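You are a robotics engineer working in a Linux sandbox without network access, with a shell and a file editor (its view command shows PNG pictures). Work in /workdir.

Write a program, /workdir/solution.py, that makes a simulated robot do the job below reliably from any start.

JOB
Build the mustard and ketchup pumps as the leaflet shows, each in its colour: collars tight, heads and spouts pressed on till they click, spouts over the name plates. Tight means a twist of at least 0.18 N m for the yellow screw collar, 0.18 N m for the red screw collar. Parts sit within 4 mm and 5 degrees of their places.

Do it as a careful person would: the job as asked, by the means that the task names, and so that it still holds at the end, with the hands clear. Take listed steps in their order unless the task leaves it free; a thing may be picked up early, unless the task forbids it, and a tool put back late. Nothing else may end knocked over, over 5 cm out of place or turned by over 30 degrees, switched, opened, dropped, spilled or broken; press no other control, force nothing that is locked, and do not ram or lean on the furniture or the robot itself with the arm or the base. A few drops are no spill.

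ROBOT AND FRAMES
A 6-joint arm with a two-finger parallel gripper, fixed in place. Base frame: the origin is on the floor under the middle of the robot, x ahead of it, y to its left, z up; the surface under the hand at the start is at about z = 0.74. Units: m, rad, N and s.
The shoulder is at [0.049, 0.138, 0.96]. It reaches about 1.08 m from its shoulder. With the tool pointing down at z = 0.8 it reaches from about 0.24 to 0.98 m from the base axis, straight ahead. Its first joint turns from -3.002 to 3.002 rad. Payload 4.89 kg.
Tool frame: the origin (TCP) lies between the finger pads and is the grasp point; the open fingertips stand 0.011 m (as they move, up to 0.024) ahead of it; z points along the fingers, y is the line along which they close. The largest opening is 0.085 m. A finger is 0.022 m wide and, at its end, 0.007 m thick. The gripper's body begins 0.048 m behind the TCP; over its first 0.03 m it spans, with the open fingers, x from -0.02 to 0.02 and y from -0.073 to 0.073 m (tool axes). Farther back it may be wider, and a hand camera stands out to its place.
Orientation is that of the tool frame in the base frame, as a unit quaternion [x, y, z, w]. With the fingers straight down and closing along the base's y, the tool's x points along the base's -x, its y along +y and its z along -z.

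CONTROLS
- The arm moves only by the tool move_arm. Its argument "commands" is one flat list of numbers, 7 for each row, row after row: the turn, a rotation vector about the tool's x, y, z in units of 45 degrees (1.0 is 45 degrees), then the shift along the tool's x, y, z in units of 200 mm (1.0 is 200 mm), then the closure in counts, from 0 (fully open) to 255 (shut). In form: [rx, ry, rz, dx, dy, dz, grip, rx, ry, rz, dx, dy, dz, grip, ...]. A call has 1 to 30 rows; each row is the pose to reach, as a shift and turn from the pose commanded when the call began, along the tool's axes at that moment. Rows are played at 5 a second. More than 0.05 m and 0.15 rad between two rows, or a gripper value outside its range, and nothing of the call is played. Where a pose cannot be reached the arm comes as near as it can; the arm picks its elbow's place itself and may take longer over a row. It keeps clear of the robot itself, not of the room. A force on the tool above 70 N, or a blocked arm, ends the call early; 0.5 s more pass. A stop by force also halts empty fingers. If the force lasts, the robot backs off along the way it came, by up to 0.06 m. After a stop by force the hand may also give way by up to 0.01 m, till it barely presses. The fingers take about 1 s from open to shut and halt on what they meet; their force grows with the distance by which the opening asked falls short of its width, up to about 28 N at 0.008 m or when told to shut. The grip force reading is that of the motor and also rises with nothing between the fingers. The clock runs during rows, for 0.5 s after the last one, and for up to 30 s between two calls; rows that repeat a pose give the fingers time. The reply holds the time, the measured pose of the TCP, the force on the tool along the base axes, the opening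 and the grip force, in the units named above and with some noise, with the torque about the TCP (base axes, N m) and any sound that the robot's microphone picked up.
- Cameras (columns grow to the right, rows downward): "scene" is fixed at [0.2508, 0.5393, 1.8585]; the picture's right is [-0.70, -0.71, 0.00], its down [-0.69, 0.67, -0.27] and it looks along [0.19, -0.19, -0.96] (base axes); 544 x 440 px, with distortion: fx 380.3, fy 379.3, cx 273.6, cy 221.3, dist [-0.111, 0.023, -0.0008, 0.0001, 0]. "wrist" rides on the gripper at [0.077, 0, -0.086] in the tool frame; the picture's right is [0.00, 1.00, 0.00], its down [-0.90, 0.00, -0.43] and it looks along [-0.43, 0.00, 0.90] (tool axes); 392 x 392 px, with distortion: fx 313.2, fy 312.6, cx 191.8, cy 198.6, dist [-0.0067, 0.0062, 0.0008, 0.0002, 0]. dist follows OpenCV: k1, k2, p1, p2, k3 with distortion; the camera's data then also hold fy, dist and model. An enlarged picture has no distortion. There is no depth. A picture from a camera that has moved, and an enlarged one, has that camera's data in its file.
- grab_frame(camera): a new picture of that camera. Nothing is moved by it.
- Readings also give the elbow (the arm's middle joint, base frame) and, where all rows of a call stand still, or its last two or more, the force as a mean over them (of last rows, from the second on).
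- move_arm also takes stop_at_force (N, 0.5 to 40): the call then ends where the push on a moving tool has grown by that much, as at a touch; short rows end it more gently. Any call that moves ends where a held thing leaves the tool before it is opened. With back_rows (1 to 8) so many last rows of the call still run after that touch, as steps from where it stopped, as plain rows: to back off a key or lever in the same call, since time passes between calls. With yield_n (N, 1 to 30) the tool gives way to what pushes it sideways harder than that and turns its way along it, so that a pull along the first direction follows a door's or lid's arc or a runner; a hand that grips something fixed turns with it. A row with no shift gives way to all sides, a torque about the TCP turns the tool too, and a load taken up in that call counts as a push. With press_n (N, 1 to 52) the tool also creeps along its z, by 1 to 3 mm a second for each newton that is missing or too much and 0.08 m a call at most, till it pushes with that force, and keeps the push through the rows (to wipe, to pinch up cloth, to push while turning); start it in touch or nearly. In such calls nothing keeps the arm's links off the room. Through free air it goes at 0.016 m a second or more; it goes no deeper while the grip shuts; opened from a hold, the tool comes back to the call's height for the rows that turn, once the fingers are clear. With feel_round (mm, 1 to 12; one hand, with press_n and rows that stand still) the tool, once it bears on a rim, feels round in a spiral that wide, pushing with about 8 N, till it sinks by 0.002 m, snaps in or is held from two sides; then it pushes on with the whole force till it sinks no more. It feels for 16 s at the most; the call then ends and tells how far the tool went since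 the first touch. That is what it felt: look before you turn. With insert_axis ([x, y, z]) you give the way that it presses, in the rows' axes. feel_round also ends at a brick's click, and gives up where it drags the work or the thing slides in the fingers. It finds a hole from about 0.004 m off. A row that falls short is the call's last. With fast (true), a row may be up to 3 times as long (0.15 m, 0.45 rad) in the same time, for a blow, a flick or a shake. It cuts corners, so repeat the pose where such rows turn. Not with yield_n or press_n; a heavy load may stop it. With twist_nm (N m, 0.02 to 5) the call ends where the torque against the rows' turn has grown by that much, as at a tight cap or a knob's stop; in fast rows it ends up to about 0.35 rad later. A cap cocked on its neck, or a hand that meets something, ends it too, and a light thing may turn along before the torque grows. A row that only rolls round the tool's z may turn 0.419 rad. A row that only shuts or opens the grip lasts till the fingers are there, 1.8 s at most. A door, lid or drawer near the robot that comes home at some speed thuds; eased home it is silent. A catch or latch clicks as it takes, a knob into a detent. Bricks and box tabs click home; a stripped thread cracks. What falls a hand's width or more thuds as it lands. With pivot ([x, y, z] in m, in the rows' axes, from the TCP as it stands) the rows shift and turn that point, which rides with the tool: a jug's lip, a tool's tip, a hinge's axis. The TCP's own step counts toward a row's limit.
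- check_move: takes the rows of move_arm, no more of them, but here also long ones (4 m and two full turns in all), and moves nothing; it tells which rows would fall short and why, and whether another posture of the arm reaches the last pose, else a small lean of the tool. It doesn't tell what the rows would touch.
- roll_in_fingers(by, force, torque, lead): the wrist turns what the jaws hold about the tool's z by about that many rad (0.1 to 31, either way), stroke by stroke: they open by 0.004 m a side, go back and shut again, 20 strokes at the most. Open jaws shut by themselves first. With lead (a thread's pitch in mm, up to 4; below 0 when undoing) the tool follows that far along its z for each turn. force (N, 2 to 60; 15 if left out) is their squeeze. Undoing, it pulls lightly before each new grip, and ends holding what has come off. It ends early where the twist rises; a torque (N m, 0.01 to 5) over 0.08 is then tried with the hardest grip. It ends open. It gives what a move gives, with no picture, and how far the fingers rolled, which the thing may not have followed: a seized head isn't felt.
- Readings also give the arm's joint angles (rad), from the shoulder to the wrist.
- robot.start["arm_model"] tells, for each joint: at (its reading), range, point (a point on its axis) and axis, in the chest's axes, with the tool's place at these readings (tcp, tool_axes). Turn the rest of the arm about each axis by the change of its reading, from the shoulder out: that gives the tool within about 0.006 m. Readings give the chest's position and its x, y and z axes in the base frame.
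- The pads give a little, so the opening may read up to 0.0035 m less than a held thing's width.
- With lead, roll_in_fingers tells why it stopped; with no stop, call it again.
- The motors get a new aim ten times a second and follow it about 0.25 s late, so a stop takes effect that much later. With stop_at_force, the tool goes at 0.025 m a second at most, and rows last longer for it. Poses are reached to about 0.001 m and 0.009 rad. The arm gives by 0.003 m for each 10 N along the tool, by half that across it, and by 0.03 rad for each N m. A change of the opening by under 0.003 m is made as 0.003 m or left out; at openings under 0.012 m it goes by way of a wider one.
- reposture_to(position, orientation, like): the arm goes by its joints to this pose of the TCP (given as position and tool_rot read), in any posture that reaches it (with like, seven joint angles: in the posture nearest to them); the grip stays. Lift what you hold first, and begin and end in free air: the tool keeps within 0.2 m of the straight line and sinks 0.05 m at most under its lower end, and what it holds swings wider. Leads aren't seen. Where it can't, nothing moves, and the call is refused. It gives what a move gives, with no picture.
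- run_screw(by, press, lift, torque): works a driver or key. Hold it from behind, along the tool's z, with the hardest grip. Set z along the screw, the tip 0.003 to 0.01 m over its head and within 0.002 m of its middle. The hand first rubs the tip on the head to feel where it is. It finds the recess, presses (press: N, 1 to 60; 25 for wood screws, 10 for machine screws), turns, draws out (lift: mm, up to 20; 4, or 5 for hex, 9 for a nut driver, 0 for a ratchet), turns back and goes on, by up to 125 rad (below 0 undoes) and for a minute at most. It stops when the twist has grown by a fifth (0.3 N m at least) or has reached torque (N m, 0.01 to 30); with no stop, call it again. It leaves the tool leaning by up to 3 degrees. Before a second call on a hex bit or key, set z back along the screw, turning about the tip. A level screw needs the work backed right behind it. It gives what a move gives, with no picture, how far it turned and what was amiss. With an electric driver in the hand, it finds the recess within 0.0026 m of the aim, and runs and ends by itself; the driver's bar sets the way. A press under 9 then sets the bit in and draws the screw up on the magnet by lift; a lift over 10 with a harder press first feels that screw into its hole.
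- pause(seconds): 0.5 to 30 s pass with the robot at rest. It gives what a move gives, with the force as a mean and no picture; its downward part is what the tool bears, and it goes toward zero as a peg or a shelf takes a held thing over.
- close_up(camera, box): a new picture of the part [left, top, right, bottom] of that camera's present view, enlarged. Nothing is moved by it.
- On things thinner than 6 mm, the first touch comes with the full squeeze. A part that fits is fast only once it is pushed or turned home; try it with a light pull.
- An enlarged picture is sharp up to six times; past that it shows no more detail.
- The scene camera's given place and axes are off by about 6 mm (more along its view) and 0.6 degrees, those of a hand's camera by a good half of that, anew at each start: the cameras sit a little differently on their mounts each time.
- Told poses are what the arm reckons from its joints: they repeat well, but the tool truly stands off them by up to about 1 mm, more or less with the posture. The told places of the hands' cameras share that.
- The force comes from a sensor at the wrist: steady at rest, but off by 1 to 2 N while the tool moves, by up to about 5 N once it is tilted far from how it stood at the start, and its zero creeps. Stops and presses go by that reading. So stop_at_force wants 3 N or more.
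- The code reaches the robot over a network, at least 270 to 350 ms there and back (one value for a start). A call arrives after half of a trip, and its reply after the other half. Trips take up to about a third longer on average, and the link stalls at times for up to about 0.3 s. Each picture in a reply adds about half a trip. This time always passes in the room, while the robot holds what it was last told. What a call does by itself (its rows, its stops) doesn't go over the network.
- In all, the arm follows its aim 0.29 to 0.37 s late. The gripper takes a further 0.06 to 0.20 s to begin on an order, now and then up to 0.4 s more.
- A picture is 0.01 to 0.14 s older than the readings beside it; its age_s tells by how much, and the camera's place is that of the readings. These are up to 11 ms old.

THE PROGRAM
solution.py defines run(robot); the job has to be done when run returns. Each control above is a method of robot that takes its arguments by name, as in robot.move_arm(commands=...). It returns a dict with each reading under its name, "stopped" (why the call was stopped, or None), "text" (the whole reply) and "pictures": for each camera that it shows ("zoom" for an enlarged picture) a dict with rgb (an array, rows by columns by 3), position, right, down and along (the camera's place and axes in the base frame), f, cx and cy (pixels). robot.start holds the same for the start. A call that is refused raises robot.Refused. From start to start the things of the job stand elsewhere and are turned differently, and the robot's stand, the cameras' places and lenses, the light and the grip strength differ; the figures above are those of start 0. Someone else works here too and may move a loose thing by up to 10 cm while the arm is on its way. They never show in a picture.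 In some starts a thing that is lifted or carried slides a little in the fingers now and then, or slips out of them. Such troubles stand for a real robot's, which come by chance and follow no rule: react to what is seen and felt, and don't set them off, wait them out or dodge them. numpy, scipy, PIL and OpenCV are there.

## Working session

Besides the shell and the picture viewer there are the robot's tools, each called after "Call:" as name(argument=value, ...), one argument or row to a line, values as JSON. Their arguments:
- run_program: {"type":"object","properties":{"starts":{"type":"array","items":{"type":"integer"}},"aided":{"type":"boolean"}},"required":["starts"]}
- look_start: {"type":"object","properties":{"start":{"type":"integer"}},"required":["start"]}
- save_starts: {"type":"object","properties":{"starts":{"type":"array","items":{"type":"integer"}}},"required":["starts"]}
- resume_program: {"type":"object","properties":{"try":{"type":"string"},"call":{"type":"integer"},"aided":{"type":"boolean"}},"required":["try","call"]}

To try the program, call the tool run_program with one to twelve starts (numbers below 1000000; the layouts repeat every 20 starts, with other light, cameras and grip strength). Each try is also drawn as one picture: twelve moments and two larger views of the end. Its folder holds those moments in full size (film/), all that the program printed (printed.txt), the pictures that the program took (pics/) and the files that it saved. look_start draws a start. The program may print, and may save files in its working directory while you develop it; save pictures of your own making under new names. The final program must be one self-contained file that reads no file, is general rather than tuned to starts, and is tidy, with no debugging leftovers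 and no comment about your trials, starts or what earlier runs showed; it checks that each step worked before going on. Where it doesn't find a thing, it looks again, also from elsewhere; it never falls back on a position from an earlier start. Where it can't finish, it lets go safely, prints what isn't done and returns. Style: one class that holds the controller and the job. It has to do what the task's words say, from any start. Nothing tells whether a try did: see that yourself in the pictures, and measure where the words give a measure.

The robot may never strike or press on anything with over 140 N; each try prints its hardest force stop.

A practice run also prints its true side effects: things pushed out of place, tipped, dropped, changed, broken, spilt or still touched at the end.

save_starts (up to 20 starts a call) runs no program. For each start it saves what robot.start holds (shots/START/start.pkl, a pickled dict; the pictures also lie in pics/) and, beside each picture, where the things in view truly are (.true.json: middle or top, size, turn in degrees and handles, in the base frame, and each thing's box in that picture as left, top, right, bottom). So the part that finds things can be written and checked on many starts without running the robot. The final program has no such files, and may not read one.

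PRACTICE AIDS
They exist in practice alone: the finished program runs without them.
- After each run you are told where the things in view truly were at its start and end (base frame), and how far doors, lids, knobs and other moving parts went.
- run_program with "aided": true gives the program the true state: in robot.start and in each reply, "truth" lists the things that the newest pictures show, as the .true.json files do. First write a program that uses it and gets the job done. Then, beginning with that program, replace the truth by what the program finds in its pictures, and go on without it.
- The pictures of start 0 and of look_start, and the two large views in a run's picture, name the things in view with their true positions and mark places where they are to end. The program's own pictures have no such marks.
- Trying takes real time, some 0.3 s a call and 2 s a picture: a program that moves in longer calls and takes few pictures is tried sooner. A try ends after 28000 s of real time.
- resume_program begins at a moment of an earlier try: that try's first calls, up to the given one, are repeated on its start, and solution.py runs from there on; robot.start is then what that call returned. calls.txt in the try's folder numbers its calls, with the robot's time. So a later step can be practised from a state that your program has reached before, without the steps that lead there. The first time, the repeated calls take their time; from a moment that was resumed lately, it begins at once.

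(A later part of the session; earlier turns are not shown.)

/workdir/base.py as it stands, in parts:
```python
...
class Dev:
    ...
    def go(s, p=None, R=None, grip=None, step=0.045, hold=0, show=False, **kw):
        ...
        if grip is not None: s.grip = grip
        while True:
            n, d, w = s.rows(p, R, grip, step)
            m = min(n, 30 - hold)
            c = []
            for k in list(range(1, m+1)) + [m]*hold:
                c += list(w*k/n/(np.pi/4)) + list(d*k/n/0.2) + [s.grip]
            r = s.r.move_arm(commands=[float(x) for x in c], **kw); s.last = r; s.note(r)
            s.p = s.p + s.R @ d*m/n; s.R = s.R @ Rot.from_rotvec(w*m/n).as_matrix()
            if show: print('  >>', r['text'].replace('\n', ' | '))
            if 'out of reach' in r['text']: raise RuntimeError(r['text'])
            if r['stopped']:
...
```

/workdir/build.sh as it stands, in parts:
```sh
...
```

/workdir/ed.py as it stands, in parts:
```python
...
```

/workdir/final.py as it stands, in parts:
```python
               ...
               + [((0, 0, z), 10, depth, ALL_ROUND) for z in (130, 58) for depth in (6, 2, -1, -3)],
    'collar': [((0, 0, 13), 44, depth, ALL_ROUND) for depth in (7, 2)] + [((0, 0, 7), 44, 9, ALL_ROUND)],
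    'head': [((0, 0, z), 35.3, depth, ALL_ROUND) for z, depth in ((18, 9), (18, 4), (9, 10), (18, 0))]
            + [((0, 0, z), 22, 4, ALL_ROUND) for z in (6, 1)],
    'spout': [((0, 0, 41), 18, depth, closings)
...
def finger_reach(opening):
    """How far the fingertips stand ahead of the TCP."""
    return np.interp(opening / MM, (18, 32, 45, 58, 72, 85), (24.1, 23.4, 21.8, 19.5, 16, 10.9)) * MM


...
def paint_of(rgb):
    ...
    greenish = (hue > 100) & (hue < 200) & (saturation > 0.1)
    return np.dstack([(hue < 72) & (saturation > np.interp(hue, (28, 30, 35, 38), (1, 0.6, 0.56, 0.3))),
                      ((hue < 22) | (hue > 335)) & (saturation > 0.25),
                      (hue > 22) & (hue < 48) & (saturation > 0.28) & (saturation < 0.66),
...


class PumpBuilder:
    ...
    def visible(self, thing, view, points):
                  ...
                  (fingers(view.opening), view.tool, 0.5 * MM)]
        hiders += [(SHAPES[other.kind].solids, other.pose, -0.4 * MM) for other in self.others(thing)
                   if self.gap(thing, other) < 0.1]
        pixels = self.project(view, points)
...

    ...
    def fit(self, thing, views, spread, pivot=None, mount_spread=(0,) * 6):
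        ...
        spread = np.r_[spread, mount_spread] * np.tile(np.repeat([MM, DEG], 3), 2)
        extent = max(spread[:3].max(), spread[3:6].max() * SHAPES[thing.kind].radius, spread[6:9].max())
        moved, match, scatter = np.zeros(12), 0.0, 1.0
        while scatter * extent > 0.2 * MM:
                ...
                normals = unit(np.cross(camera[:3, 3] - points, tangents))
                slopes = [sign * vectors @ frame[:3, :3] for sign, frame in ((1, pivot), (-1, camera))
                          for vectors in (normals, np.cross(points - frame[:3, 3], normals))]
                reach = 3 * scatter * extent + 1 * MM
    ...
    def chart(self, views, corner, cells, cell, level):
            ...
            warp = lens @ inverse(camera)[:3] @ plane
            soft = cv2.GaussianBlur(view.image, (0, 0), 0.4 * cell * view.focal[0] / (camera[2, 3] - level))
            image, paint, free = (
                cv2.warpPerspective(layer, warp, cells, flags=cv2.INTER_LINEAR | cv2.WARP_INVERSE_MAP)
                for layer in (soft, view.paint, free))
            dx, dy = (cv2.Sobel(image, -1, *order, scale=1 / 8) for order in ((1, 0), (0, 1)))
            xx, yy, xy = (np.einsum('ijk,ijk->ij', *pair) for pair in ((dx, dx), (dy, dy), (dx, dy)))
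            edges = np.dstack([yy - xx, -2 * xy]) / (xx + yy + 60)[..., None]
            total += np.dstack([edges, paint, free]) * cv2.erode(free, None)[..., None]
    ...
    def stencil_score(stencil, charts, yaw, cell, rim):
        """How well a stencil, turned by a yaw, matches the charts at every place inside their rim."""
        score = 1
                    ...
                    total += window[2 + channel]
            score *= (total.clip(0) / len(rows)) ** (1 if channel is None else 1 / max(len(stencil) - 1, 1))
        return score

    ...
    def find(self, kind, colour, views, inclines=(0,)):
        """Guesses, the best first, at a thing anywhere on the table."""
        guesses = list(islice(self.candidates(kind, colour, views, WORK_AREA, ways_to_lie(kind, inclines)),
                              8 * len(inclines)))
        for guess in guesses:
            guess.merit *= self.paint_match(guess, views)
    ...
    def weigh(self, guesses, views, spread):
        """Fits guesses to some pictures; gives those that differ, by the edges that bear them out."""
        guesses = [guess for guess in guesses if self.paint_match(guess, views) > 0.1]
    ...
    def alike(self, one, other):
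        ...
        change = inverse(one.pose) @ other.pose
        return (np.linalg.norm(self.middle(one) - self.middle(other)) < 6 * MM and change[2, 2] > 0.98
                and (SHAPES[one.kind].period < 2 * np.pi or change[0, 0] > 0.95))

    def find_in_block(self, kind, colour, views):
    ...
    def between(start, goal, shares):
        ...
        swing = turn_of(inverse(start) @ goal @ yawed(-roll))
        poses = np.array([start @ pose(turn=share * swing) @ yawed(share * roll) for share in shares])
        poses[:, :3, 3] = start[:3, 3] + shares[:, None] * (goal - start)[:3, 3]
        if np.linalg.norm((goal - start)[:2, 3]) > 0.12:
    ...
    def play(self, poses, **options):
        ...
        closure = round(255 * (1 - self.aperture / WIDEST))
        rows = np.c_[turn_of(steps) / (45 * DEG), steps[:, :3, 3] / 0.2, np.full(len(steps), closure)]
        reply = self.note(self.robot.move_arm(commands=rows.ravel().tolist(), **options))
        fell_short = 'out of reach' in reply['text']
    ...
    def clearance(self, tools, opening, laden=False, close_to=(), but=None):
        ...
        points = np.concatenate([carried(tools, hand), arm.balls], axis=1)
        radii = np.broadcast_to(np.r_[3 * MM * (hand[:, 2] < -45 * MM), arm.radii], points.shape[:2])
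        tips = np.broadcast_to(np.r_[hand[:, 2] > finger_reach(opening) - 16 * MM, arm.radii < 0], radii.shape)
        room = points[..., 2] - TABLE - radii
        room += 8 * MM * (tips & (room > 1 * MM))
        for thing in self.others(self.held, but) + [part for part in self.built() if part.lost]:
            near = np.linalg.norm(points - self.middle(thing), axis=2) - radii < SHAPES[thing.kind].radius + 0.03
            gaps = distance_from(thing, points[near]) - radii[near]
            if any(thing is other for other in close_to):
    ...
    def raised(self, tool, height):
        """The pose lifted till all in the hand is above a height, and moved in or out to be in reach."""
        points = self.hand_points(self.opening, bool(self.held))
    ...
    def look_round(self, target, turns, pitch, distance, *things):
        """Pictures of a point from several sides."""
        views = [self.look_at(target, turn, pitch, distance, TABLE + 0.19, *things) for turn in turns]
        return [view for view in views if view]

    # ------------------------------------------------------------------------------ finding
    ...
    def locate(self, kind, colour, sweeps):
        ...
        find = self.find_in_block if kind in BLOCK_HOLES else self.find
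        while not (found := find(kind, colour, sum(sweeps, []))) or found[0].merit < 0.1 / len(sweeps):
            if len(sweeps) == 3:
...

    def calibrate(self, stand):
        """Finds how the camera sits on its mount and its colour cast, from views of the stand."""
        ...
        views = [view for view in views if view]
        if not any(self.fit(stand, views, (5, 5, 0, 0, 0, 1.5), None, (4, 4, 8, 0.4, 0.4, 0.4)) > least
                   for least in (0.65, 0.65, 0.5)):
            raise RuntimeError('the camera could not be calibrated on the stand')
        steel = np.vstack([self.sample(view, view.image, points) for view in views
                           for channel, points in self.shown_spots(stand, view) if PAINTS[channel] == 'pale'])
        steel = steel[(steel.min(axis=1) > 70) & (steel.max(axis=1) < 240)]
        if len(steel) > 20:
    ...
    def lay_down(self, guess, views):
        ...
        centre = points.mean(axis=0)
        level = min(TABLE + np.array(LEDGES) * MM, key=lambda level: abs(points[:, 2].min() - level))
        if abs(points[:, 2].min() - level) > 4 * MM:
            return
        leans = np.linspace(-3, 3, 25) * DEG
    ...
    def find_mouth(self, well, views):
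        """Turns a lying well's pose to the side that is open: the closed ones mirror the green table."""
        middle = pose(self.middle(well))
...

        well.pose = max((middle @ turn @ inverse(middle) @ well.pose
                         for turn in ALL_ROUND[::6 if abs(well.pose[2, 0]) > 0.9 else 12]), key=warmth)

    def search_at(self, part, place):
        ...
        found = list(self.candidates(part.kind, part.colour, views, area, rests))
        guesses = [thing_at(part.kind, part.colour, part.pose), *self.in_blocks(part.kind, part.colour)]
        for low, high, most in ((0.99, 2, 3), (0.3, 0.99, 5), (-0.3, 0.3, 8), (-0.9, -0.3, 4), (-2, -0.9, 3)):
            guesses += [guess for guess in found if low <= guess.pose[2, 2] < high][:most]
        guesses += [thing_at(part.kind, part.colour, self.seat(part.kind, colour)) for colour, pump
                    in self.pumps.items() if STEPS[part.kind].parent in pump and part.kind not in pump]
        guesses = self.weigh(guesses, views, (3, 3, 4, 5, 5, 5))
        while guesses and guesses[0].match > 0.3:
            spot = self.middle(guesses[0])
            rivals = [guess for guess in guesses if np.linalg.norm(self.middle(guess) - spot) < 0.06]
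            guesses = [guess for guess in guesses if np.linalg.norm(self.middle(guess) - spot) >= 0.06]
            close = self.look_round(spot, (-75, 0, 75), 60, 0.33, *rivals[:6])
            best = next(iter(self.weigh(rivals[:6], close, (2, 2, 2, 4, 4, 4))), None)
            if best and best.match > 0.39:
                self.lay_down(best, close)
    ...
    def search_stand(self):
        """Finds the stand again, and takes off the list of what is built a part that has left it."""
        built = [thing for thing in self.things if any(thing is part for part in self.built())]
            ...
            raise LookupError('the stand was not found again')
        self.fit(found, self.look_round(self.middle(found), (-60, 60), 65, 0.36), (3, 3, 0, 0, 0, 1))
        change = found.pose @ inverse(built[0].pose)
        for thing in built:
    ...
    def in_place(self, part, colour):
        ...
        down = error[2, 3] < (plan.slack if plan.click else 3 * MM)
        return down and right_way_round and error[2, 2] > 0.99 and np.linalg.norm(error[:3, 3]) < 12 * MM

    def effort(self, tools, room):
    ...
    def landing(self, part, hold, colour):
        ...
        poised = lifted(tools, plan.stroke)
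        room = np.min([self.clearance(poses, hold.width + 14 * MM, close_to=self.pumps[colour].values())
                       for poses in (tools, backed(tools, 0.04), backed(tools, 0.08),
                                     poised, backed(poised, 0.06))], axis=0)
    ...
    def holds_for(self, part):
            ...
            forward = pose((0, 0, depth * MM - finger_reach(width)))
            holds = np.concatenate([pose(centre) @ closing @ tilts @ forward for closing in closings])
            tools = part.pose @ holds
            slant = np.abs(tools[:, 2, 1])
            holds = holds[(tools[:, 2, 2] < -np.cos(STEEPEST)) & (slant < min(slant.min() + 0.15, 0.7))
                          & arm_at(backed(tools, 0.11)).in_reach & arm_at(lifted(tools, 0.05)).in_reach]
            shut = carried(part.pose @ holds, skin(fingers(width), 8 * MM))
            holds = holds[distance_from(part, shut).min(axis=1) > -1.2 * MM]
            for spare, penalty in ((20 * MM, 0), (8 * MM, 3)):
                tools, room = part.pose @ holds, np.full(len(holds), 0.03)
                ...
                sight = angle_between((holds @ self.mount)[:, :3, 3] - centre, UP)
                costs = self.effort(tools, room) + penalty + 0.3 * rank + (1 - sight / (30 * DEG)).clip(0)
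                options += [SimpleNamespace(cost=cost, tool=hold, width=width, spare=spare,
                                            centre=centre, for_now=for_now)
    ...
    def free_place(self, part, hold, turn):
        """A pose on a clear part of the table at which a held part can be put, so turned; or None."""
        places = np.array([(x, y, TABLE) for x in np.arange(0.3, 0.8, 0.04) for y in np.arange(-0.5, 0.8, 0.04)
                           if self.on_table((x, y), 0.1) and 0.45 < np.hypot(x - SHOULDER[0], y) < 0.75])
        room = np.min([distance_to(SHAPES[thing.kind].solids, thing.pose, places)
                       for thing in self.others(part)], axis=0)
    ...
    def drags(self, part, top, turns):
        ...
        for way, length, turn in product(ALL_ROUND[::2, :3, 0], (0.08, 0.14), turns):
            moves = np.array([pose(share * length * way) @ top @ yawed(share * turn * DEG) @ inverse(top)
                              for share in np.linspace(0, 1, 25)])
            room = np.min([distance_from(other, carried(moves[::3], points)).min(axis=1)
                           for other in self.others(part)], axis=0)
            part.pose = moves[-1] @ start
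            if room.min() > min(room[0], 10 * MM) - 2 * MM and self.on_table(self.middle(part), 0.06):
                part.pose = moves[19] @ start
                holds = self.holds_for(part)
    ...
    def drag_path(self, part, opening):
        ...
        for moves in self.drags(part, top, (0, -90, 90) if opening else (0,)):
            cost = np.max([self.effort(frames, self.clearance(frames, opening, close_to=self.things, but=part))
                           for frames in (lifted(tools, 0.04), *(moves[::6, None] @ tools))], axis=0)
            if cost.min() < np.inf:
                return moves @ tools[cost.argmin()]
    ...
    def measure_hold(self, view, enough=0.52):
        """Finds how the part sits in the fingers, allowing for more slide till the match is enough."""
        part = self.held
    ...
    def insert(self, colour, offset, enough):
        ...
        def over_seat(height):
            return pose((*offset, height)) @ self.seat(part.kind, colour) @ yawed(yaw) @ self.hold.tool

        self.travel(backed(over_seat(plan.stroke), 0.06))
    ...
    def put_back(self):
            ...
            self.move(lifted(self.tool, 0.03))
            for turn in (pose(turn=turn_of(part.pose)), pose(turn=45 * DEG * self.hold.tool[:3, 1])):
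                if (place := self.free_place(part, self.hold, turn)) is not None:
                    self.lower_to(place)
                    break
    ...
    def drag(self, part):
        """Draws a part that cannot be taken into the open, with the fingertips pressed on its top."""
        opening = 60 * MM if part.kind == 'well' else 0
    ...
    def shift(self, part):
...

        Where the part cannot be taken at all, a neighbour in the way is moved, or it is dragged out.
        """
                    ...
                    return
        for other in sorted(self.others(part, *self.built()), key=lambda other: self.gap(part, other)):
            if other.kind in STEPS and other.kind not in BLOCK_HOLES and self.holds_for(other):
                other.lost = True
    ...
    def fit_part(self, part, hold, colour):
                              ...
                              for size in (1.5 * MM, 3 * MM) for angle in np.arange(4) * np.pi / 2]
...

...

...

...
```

```bash
cd /workdir; cp final.py final_b.py; cat > p.py <<'E'
from ed import *
sub(A,"""for depth in (7, 2)] + [((0, 0, 7), 44, 9, ALL_ROUND)],""","""for depth in (7, 2)]
              + [((0, 0, 7), 44, 9, ALL_ROUND)],""")
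sub(A,"""    'head': [((0, 0, z), 35.3, depth, ALL_ROUND) for z, depth in""","""    'head': [((0, 0, z), 35.3, depth, ALL_ROUND)
             for z, depth in""")
sub(A,"""    return np.interp(opening / MM, (18, 32, 45, 58, 72, 85), (24.1, 23.4, 21.8, 19.5, 16, 10.9)) * MM
""","""    openings, reaches = (18, 32, 45, 58, 72, 85), (24.1, 23.4, 21.8, 19.5, 16, 10.9)
    return np.interp(opening / MM, openings, reaches) * MM
""")
sub(A,"""    return np.dstack([(hue < 72) & (saturation > np.interp(hue, (28, 30, 35, 38), (1, 0.6, 0.56, 0.3))),
""","""    beyond_wood = np.interp(hue, (28, 30, 35, 38), (1, 0.6, 0.56, 0.3))
    return np.dstack([(hue < 72) & (saturation > beyond_wood),
""")
sub(B,"""        hiders += [(SHAPES[other.kind].solids, other.pose, -0.4 * MM) for other in self.others(thing)
                   if self""","""        hiders += [(SHAPES[other.kind].solids, other.pose, -0.4 * MM)
                   for other in self.others(thing) if self""")
sub(B,"""        extent = max(spread[:3].max(), spread[3:6].max() * SHAPES[thing.kind].radius, spread[6:9].max())
""","""        extent = max(*spread[:3], *spread[3:6] * SHAPES[thing.kind].radius, *spread[6:9])
""")
sub(B,"""                slopes = [sign * vectors @ frame[:3, :3] for sign, frame in""","""                slopes = [sign * vectors @ frame[:3, :3]
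                          for sign, frame in""")
sub(B,"""            soft = cv2.GaussianBlur(view.image, (0, 0), 0.4 * cell * view.focal[0] / (camera[2, 3] - level))
            image, paint, free = (
                cv2.warpPerspective(layer, warp, cells, flags=cv2.INTER_LINEAR | cv2.WARP_INVERSE_MAP)
                for layer in (soft, view.paint, free))
""","""            cell_in_pixels = cell * view.focal[0] / (camera[2, 3] - level)
            soft = cv2.GaussianBlur(view.image, (0, 0), 0.4 * cell_in_pixels)
            flags = cv2.INTER_LINEAR | cv2.WARP_INVERSE_MAP
            image, paint, free = (cv2.warpPerspective(layer, warp, cells, flags=flags)
                                  for layer in (soft, view.paint, free))
""")
sub(B,"""(np.einsum('ijk,ijk->ij', *pair) for pair in ((dx, dx), (dy, dy), (dx, dy)))""","""(np.einsum('ijk,ijk->ij', *pair)
                          for pair in ((dx, dx), (dy, dy), (dx, dy)))""")
sub(B,'''"""How well a stencil, turned by a yaw, matches the charts at every place inside their rim."""''','''"""How well a stencil, turned by a yaw, matches the charts at each place inside a rim."""''')
sub(B,"""            score *= (total.clip(0) / len(rows)) ** (1 if channel is None else 1 / max(len(stencil) - 1, 1))
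""","""            weight = 1 if channel is None else 1 / max(len(stencil) - 1, 1)
            score *= (total.clip(0) / len(rows)) ** weight
""")
sub(B,"""        guesses = list(islice(self.candidates(kind, colour, views, WORK_AREA, ways_to_lie(kind, inclines)),
                              8 * len(inclines)))
""","""        found = self.candidates(kind, colour, views, WORK_AREA, ways_to_lie(kind, inclines))
        guesses = list(islice(found, 8 * len(inclines)))
""")
sub(B,'''"""Fits guesses to some pictures; gives those that differ, by the edges that bear them out."""''','''"""Fits guesses to some pictures; gives those that differ, the best borne out first."""''')
sub(B,"""        return (np.linalg.norm(self.middle(one) - self.middle(other)) < 6 * MM and change[2, 2] > 0.98
                and (SHAPES""","""        return (np.linalg.norm(self.middle(one) - self.middle(other)) < 6 * MM
                and change[2, 2] > 0.98
                and (SHAPES""")
sub(C,"""@ yawed(share * roll) for share in shares])""","""@ yawed(share * roll)
                          for share in shares])""")
sub(C,"""        rows = np.c_[turn_of(steps) / (45 * DEG), steps[:, :3, 3] / 0.2, np.full(len(steps), closure)]
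""","""        rows = np.c_[turn_of(steps) / (45 * DEG), steps[:, :3, 3] / 0.2, [closure] * len(steps)]
""")
sub(C,"""        radii = np.broadcast_to(np.r_[3 * MM * (hand[:, 2] < -45 * MM), arm.radii], points.shape[:2])
        tips = np.broadcast_to(np.r_[hand[:, 2] > finger_reach(opening) - 16 * MM, arm.radii < 0], radii.shape)
""","""        radii = np.r_[3 * MM * (hand[:, 2] < -45 * MM), arm.radii]
        tips = np.r_[hand[:, 2] > finger_reach(opening) - 16 * MM, arm.radii < 0]
        radii, tips, _ = np.broadcast_arrays(radii, tips, points[..., 2])
""")
sub(C,"""            near = np.linalg.norm(points - self.middle(thing), axis=2) - radii < SHAPES[thing.kind].radius + 0.03
""","""            spans = np.linalg.norm(points - self.middle(thing), axis=2) - radii
            near = spans < SHAPES[thing.kind].radius + 0.03
""")
sub(C,'''"""The pose lifted till all in the hand is above a height, and moved in or out to be in reach."""''','''"""The pose lifted till the hand and its load are above a height, and brought in reach."""''')
sub(C,"""        views = [self.look_at(target, turn, pitch, distance, TABLE + 0.19, *things) for turn in turns]
""","""        views = [self.look_at(target, turn, pitch, distance, TABLE + 0.19, *things)
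                 for turn in turns]
""")
between(D,"        while not (found := find(","    def calibrate","""        while True:
            found = find(kind, colour, sum(sweeps, []))
            if found and found[0].merit >= 0.1 / len(sweeps):
                self.things.append(found[0])
                return found[0]
            if len(sweeps) == 3:
                raise LookupError(f'a {kind} was not found')
            sweeps.append(self.sweep(len(sweeps)))

""")
sub(D,"""        if not any(self.fit(stand, views, (5, 5, 0, 0, 0, 1.5), None, (4, 4, 8, 0.4, 0.4, 0.4)) > least
""","""        spread, mount_spread = (5, 5, 0, 0, 0, 1.5), (4, 4, 8, 0.4, 0.4, 0.4)
        if not any(self.fit(stand, views, spread, None, mount_spread) > least
""")
sub(D,"""in self.shown_spots(stand, view) if PAINTS""","""in self.shown_spots(stand, view)
                           if PAINTS""")
sub(D,"""        level = min(TABLE + np.array(LEDGES) * MM, key=lambda level: abs(points[:, 2].min() - level))
        if abs(points[:, 2].min() - level) > 4 * MM:
""","""        lowest = points[:, 2].min()
        level = min(TABLE + np.array(LEDGES) * MM, key=lambda level: abs(lowest - level))
        if abs(lowest - level) > 4 * MM:
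""")
sub(D,'''"""Turns a lying well's pose to the side that is open: the closed ones mirror the green table."""''','''"""Turns a lying well's pose to its open side: the closed ones mirror the green table."""''')
sub(D,"""        well.pose = max((middle @ turn @ inverse(middle) @ well.pose
                         for turn in ALL_ROUND[::6 if abs(well.pose[2, 0]) > 0.9 else 12]), key=warmth)
""","""        turns = ALL_ROUND[::6 if abs(well.pose[2, 0]) > 0.9 else 12]
        well.pose = max(middle @ turns @ inverse(middle) @ well.pose, key=warmth)
""")
sub(D,"""        guesses = [thing_at(part.kind, part.colour, part.pose), *self.in_blocks(part.kind, part.colour)]
        for low, high, most in ((0.99, 2, 3), (0.3, 0.99, 5), (-0.3, 0.3, 8), (-0.9, -0.3, 4), (-2, -0.9, 3)):
""","""        guesses = [thing_at(part.kind, part.colour, part.pose)]
        guesses += self.in_blocks(part.kind, part.colour)
        for low, high, most in ((0.99, 2, 3), (0.3, 0.99, 5), (-0.3, 0.3, 8),
                                (-0.9, -0.3, 4), (-2, -0.9, 3)):
""")
sub(D,"""self.seat(part.kind, colour)) for colour, pump
                    in self.pumps.items() if STEPS""","""self.seat(part.kind, colour))
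                    for colour, pump in self.pumps.items()
                    if STEPS""")
sub(D,"""            rivals = [guess for guess in guesses if np.linalg.norm(self.middle(guess) - spot) < 0.06]
            guesses = [guess for guess in guesses if np.linalg.norm(self.middle(guess) - spot) >= 0.06]
            close = self.look_round(spot, (-75, 0, 75), 60, 0.33, *rivals[:6])
            best = next(iter(self.weigh(rivals[:6], close, (2, 2, 2, 4, 4, 4))), None)
""","""            spans = [np.linalg.norm(self.middle(guess) - spot) for guess in guesses]
            rivals = [guess for guess, span in zip(guesses, spans) if span < 0.06][:6]
            guesses = [guess for guess, span in zip(guesses, spans) if span >= 0.06]
            close = self.look_round(spot, (-75, 0, 75), 60, 0.33, *rivals)
            best = next(iter(self.weigh(rivals, close, (2, 2, 2, 4, 4, 4))), None)
""")
sub(D,'''"""Finds the stand again, and takes off the list of what is built a part that has left it."""''','''"""Finds the stand again; a part that has left its seat no longer counts as built."""''')
sub(D,"""        self.fit(found, self.look_round(self.middle(found), (-60, 60), 65, 0.36), (3, 3, 0, 0, 0, 1))
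""","""        views = self.look_round(self.middle(found), (-60, 60), 65, 0.36)
        self.fit(found, views, (3, 3, 0, 0, 0, 1))
""")
sub(D,"""        return down and right_way_round and error[2, 2] > 0.99 and np.linalg.norm(error[:3, 3]) < 12 * MM
""","""        near = error[2, 2] > 0.99 and np.linalg.norm(error[:3, 3]) < 12 * MM
        return down and near and right_way_round
""")
sub(D,"""        room = np.min([self.clearance(poses, hold.width + 14 * MM, close_to=self.pumps[colour].values())
""","""        pump = self.pumps[colour].values()
        room = np.min([self.clearance(poses, hold.width + 14 * MM, close_to=pump)
""")
sub(D,"""            holds = np.concatenate([pose(centre) @ closing @ tilts @ forward for closing in closings])
""","""            holds = np.vstack([pose(centre) @ closing @ tilts @ forward for closing in closings])
""")
sub(D,"""            holds = holds[(tools[:, 2, 2] < -np.cos(STEEPEST)) & (slant < min(slant.min() + 0.15, 0.7))
                          & arm_at(backed(tools, 0.11)).in_reach & arm_at(lifted(tools, 0.05)).in_reach]
""","""            holds = holds[(tools[:, 2, 2] < -np.cos(STEEPEST))
                          & (slant < min(slant.min() + 0.15, 0.7))
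                          & arm_at(backed(tools, 0.11)).in_reach
                          & arm_at(lifted(tools, 0.05)).in_reach]
""")
sub(D,"""                costs = self.effort(tools, room) + penalty + 0.3 * rank + (1 - sight / (30 * DEG)).clip(0)
""","""                end_on = (1 - sight / (30 * DEG)).clip(0)
                costs = self.effort(tools, room) + penalty + 0.3 * rank + end_on
""")
sub(D,'''"""A pose on a clear part of the table at which a held part can be put, so turned; or None."""''','''"""A pose on the clear table at which a held part can be put, so turned; or None."""''')
sub(D,"""        places = np.array([(x, y, TABLE) for x in np.arange(0.3, 0.8, 0.04) for y in np.arange(-0.5, 0.8, 0.04)
                           if self.on_table((x, y), 0.1) and 0.45 < np.hypot(x - SHOULDER[0], y) < 0.75])
""","""        grid = product(np.arange(0.3, 0.8, 0.04), np.arange(-0.5, 0.8, 0.04))
        places = np.array([(x, y, TABLE) for x, y in grid if self.on_table((x, y), 0.1)
                           and 0.45 < np.hypot(x - SHOULDER[0], y) < 0.75])
""")
sub(D,"""            moves = np.array([pose(share * length * way) @ top @ yawed(share * turn * DEG) @ inverse(top)
                              for share in np.linspace(0, 1, 25)])
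""","""            moves = np.array([pose(share * length * way) @ top @ yawed(share * turn * DEG)
                              for share in np.linspace(0, 1, 25)]) @ inverse(top)
""")
sub(D,"""            if room.min() > min(room[0], 10 * MM) - 2 * MM and self.on_table(self.middle(part), 0.06):
""","""            unhindered = room.min() > min(room[0], 10 * MM) - 2 * MM
            if unhindered and self.on_table(self.middle(part), 0.06):
""")
sub(D,"""            cost = np.max([self.effort(frames, self.clearance(frames, opening, close_to=self.things, but=part))
                           for frames in (lifted(tools, 0.04), *(moves[::6, None] @ tools))], axis=0)
""","""            stages = (lifted(tools, 0.04), *(moves[::6, None] @ tools))
            rooms = [self.clearance(stage, opening, close_to=self.things, but=part)
                     for stage in stages]
            cost = np.max(list(map(self.effort, stages, rooms)), axis=0)
""")
sub(D,'''"""Finds how the part sits in the fingers, allowing for more slide till the match is enough."""''','''"""Finds how the part sits in the fingers, allowing for more slide till it matches."""''')
sub(D,"""            return pose((*offset, height)) @ self.seat(part.kind, colour) @ yawed(yaw) @ self.hold.tool
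""","""            seat = self.seat(part.kind, colour) @ yawed(yaw)
            return pose((*offset, height)) @ seat @ self.hold.tool
""")
sub(D,"""            for turn in (pose(turn=turn_of(part.pose)), pose(turn=45 * DEG * self.hold.tool[:3, 1])):
                if (place := self.free_place(part, self.hold, turn)) is not None:
""","""            for turn in (turn_of(part.pose), 45 * DEG * self.hold.tool[:3, 1]):
                if (place := self.free_place(part, self.hold, pose(turn=turn))) is not None:
""")
sub(D,'''"""Draws a part that cannot be taken into the open, with the fingertips pressed on its top."""''','''"""Draws a part that cannot be taken into the open, with the fingertips on its top."""''')
sub(D,"""Where the part cannot be taken at all, a neighbour in the way is moved, or it is dragged out.""","""Where it cannot be taken at all, a neighbour in the way is moved, or it is dragged out.""")
sub(D,"""        for other in sorted(self.others(part, *self.built()), key=lambda other: self.gap(part, other)):
""","""        for other in sorted(self.others(part, *self.built()), key=partial(self.gap, part)):
""")
sub(D,"""        if not any(self.insert(colour, offset, enough) for offset in offsets for enough in (0.52, 0.36)):
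""","""        if not any(self.insert(colour, offset, enough)
                   for offset in offsets for enough in (0.52, 0.36)):
""")
sub(D,'''"""Presses a part on till it clicks, a spout aimed over its name plate; tells whether it is so."""''','''"""Presses a part on till it clicks, a spout aimed over its name plate; tells if so."""''')
sub(D,"""        reply = self.note(self.robot.roll_in_fingers(by=16, force=15, torque=TIGHT_TWIST, lead=THREAD_PITCH))
""","""        reply = self.note(self.robot.roll_in_fingers(by=16, force=15, torque=TIGHT_TWIST,
                                                     lead=THREAD_PITCH))
""")
sub(D,"""        return 'rose to the torque' in reply['text'] and collar.pose[2, 3] < TIGHT_COLLAR_SEAT + 3.5 * MM
""","""        down = collar.pose[2, 3] < TIGHT_COLLAR_SEAT + 3.5 * MM
        return down and 'rose to the torque' in reply['text']
""")
sub(D,"""        fasten = {'collar': self.tighten, 'head': self.press_home, 'spout': self.press_home}.get(kind)
        if self.in_place(part, colour) and (not fasten or fasten(part, colour)):
""","""        fasten = self.tighten if kind == 'collar' else STEPS[kind].click and self.press_home
        if self.in_place(part, colour) and (not fasten or fasten(part, colour)):
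""")
sub(D,"""    def steps_left(self):
        return [(kind, colour) for kind in STEPS for colour in COLOURS if kind not in self.pumps[colour]]
""","""    def steps_left(self, given_up=()):
        return [(kind, colour) for kind, colour in product(STEPS, COLOURS)
                if kind not in self.pumps[colour] and colour not in given_up]
""")
sub(D,"""        while left := [(kind, colour) for kind, colour in self.steps_left() if colour not in given_up]:
""","""        while left := self.steps_left(given_up):
""")
E
python3 p.py; sh build.sh; awk 'length>100{print NR": "$0}' final.py; python3 unused.py; cat plantest.py | head -50
```

```text
1570 final.py
unused def __init__
stored never loaded []
fields never loaded []
# offline: plan every step of the 20 layouts from the true places, with a fake robot
import sys,time,pickle,json
exec(open('final.py').read())
from base import ik
np.set_printoptions(precision=2,suppress=True,linewidth=200)
def tpose(t):
    T=pose((t['centre'][0],t['centre'][1],t['foot_top_z'][0]),(0,0,t['yaw']*DEG))
    return T@pose((0,0.024,0)) if 'spout' in t['name'] else T
class Fake(PumpBuilder):
    def play(s,poses,**o):
        assert arm_at(poses).in_reach.all(),'unreachable'
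        steps=inverse(np.concatenate([s.tool[None],poses[:-1]]))@poses
        assert np.linalg.norm(turn_of(steps),axis=1).max()<0.15 and np.linalg.norm(steps[:,:3,3],axis=1).max()<0.05 and len(poses)<=30
        s.rows+=len(poses); s.calls+=1
        s.tool=s.aim=poses[-1]; s.opening=s.aperture or s.w
        if s.held: s.held.pose=s.tool@inverse(s.hold.tool)
        return dict(stopped=None)
    def photo(s,*a): return 1
    def steps_left(s): return [(k,c) for k,c in super().steps_left() if any(t.kind==k and t.colour in(None,c) for t in s.things)]
    def confirm(s,*a,**k): return True
    def measure_hold(s,*v): pass
    def take(s,p,h):
        s.w=h.width; T=p.pose@h.tool
        s.out+=f' {p.kind[:4]}:{angle_between(T[:3,2],-UP)/DEG:.0f}°'+('*' if h.centre[1] else '')+(f'y{yaw_of(h.tool)/DEG:.0f}z{h.tool[2,3]*1000:.0f}' if p.kind=='spout' else '')+(f'({h.cost:.1f})' if h.cost>3 else ''); super().take(p,h)
    def tighten(s,c,col): c.pose[2,3]=TIGHT_COLLAR_SEAT; return True
    def shift(s,p): s.out+=' SHIFT-'+p.kind; super().shift(p)
    def move(s,goal,force=None):
        if force and s.held:
            z=STEPS[s.held.kind].seat if (goal@inverse(s.hold.tool))[2,3]>TABLE-.005 else TABLE
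            goal=lifted(goal,max(0,z-(goal@inverse(s.hold.tool))[2,3])); s.held.clicked=force>20
        return super().move(goal,force)
for S in map(int,sys.argv[1:]):
    d=pickle.load(open(f'shots/{S}/start.pkl','rb')); b=Fake(SimpleNamespace(start=d,Refused=KeyError)); b.rows=b.calls=0; b.out=''; th={}
    for c in ('scene','wrist'):
        for t in json.load(open(f'shots/{S}/pics/000_{c}.true.json'))['things']: th[(t['name'],tuple(t['centre']))]=t
    def add(k,c,T): b.things.append(thing_at(k,c,T)); return b.things[-1]
    for t in th.values():
        k=t['name'].split()[-1]; c=t['name'].split()[0]; c=c if c in COLOURS else None
        if k!='block': add(k,c,tpose(t))
        if k=='plunger': add('block',None,lifted(tpose(t),-0.006))
    st=[t for t in b.things if t.kind=='stand'][0]
    if not any(t.kind=='leaflet' for t in b.things): add('leaflet',None,pose(({13:.991,1:.893,2:.899,7:1.083,8:1.045,11:1.039,17:.926,19:1.034}.get(S,max(.88,st.pose[0,3]+.27)),{1:.113}.get(S,st.pose[1,3]-.02),TABLE),(0,0,-np.pi/2)))
    b.table=np.float32([[.28,-.4],[1.1,-.4],[1.1,.8],[.28,.8]])
    for p in b.pumps.values(): p['stand']=st
    t0=time.time(); th=b.things; b.things=[]; b.move(b.raised(b.tool,TABLE+.36)); n=len(b.sweep(0)); b.things=th
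    try:
        b.build(); b.out+=f' left {b.steps_left()}'
    except Exception as e: b.out+=' FAIL '+repr(e)
    print(S,n,b.calls,b.rows,f'{time.time()-t0:.0f}s',b.out,flush=True)
```

```bash
cd /workdir; cat > p.py <<'E'
from ed import *
sub(D,"""        fasten = self.tighten if kind == 'collar' else STEPS[kind].click and self.press_home
        if self.in_place(part, colour) and (not fasten or fasten(part, colour)):
""","""        if self.in_place(part, colour) and self.fasten(part, colour):
""")
sub(D,'''    def recover(self):''','''    def fasten(self, part, colour):
        """Fastens a part that is on its seat, if it is of a kind that needs it; tells if it is."""
        if part.kind == 'collar':
            return self.tighten(part, colour)
        return not STEPS[part.kind].click or self.press_home(part, colour)

    def recover(self):''')
sub('plantest.py',"def steps_left(s): return [(k,c) for k,c in super().steps_left()","def steps_left(s,g=()): return [(k,c) for k,c in super().steps_left(g)")
E
python3 p.py; sh build.sh; awk 'length>100{print NR": "$0}' final.py
cat > t50.py <<'E'
from rv import *
R=Rec('031_start6'); b=R.b
# in-hand choice
r,t=R.fitrec(79,'plate'); v=R.view(79); t.pose=r['before']; b.held=t
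b.hold=SimpleNamespace(as_taken=inverse(r['before'])@b.tool,centre=np.array([0,30,13])*MM,tool=None)
b.measure_hold(v); print('hold shift',(t.pose-r['before'])[:3,3]*1000); b.held=None
# search paths with recorded views
for run,i in (('031_start6',None),):
    for r in [r for r in R.R['rec'] if 'search' in r][:2]:
        b.mount_error=r['mount']; b.white=r['white']; b.table=r['table']; b.things=[thing_at(k,c,T) for k,c,T in r['things']]
        for p in b.pumps.values(): p['stand']=b.things[0]
        vs=[R.view(j) for j in r['views']]; it=iter([vs[:3],vs[3:6],vs[3:6],vs[3:6]])
        b.look_round=lambda *a: next(it)
        p=thing_at(r['kind'],r['colour'],r['before']); p.lost=True; b.things.append(p)
        print(b.search_at(p,r['search']),(p.pose-r['after'])[:3].round(3).ravel())
        if r['kind']=='well': print(b.drag_path(p,0.06).shape)
E
python3 t50.py & python3 plantest.py 3; wait
```

```text
1575 final.py
yellow well: the fingers did not close on the well
3 12 30 154 5s  well:0° FAIL AttributeError("'int' object has no attribute 'camera'")
hold shift [-0.02 -0.12 -0.86]
True [0. 0. 0. 0. 0. 0. 0. 0. 0. 0. 0. 0.]
(25, 4, 4)
True [0. 0. 0. 0. 0. 0. 0. 0. 0. 0. 0. 0.]
(25, 4, 4)
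```

```bash
cd /workdir; sed -i 's/s.opening=s.aperture or s.w/s.opening=max(s.aperture,getattr(s,"w",0))/' plantest.py; python3 plantest.py 3
```

```text
3 12 232 1105 93s  well:0° well:0° plat:0° plat:0° barr:15° barr:0° plun:0° plun:0° coll:0° coll:0° head:0° head:0° spou:5°y90z57 spou:0°y90z59 spou:5°y90z57 spou:0°y90z59 left []
```

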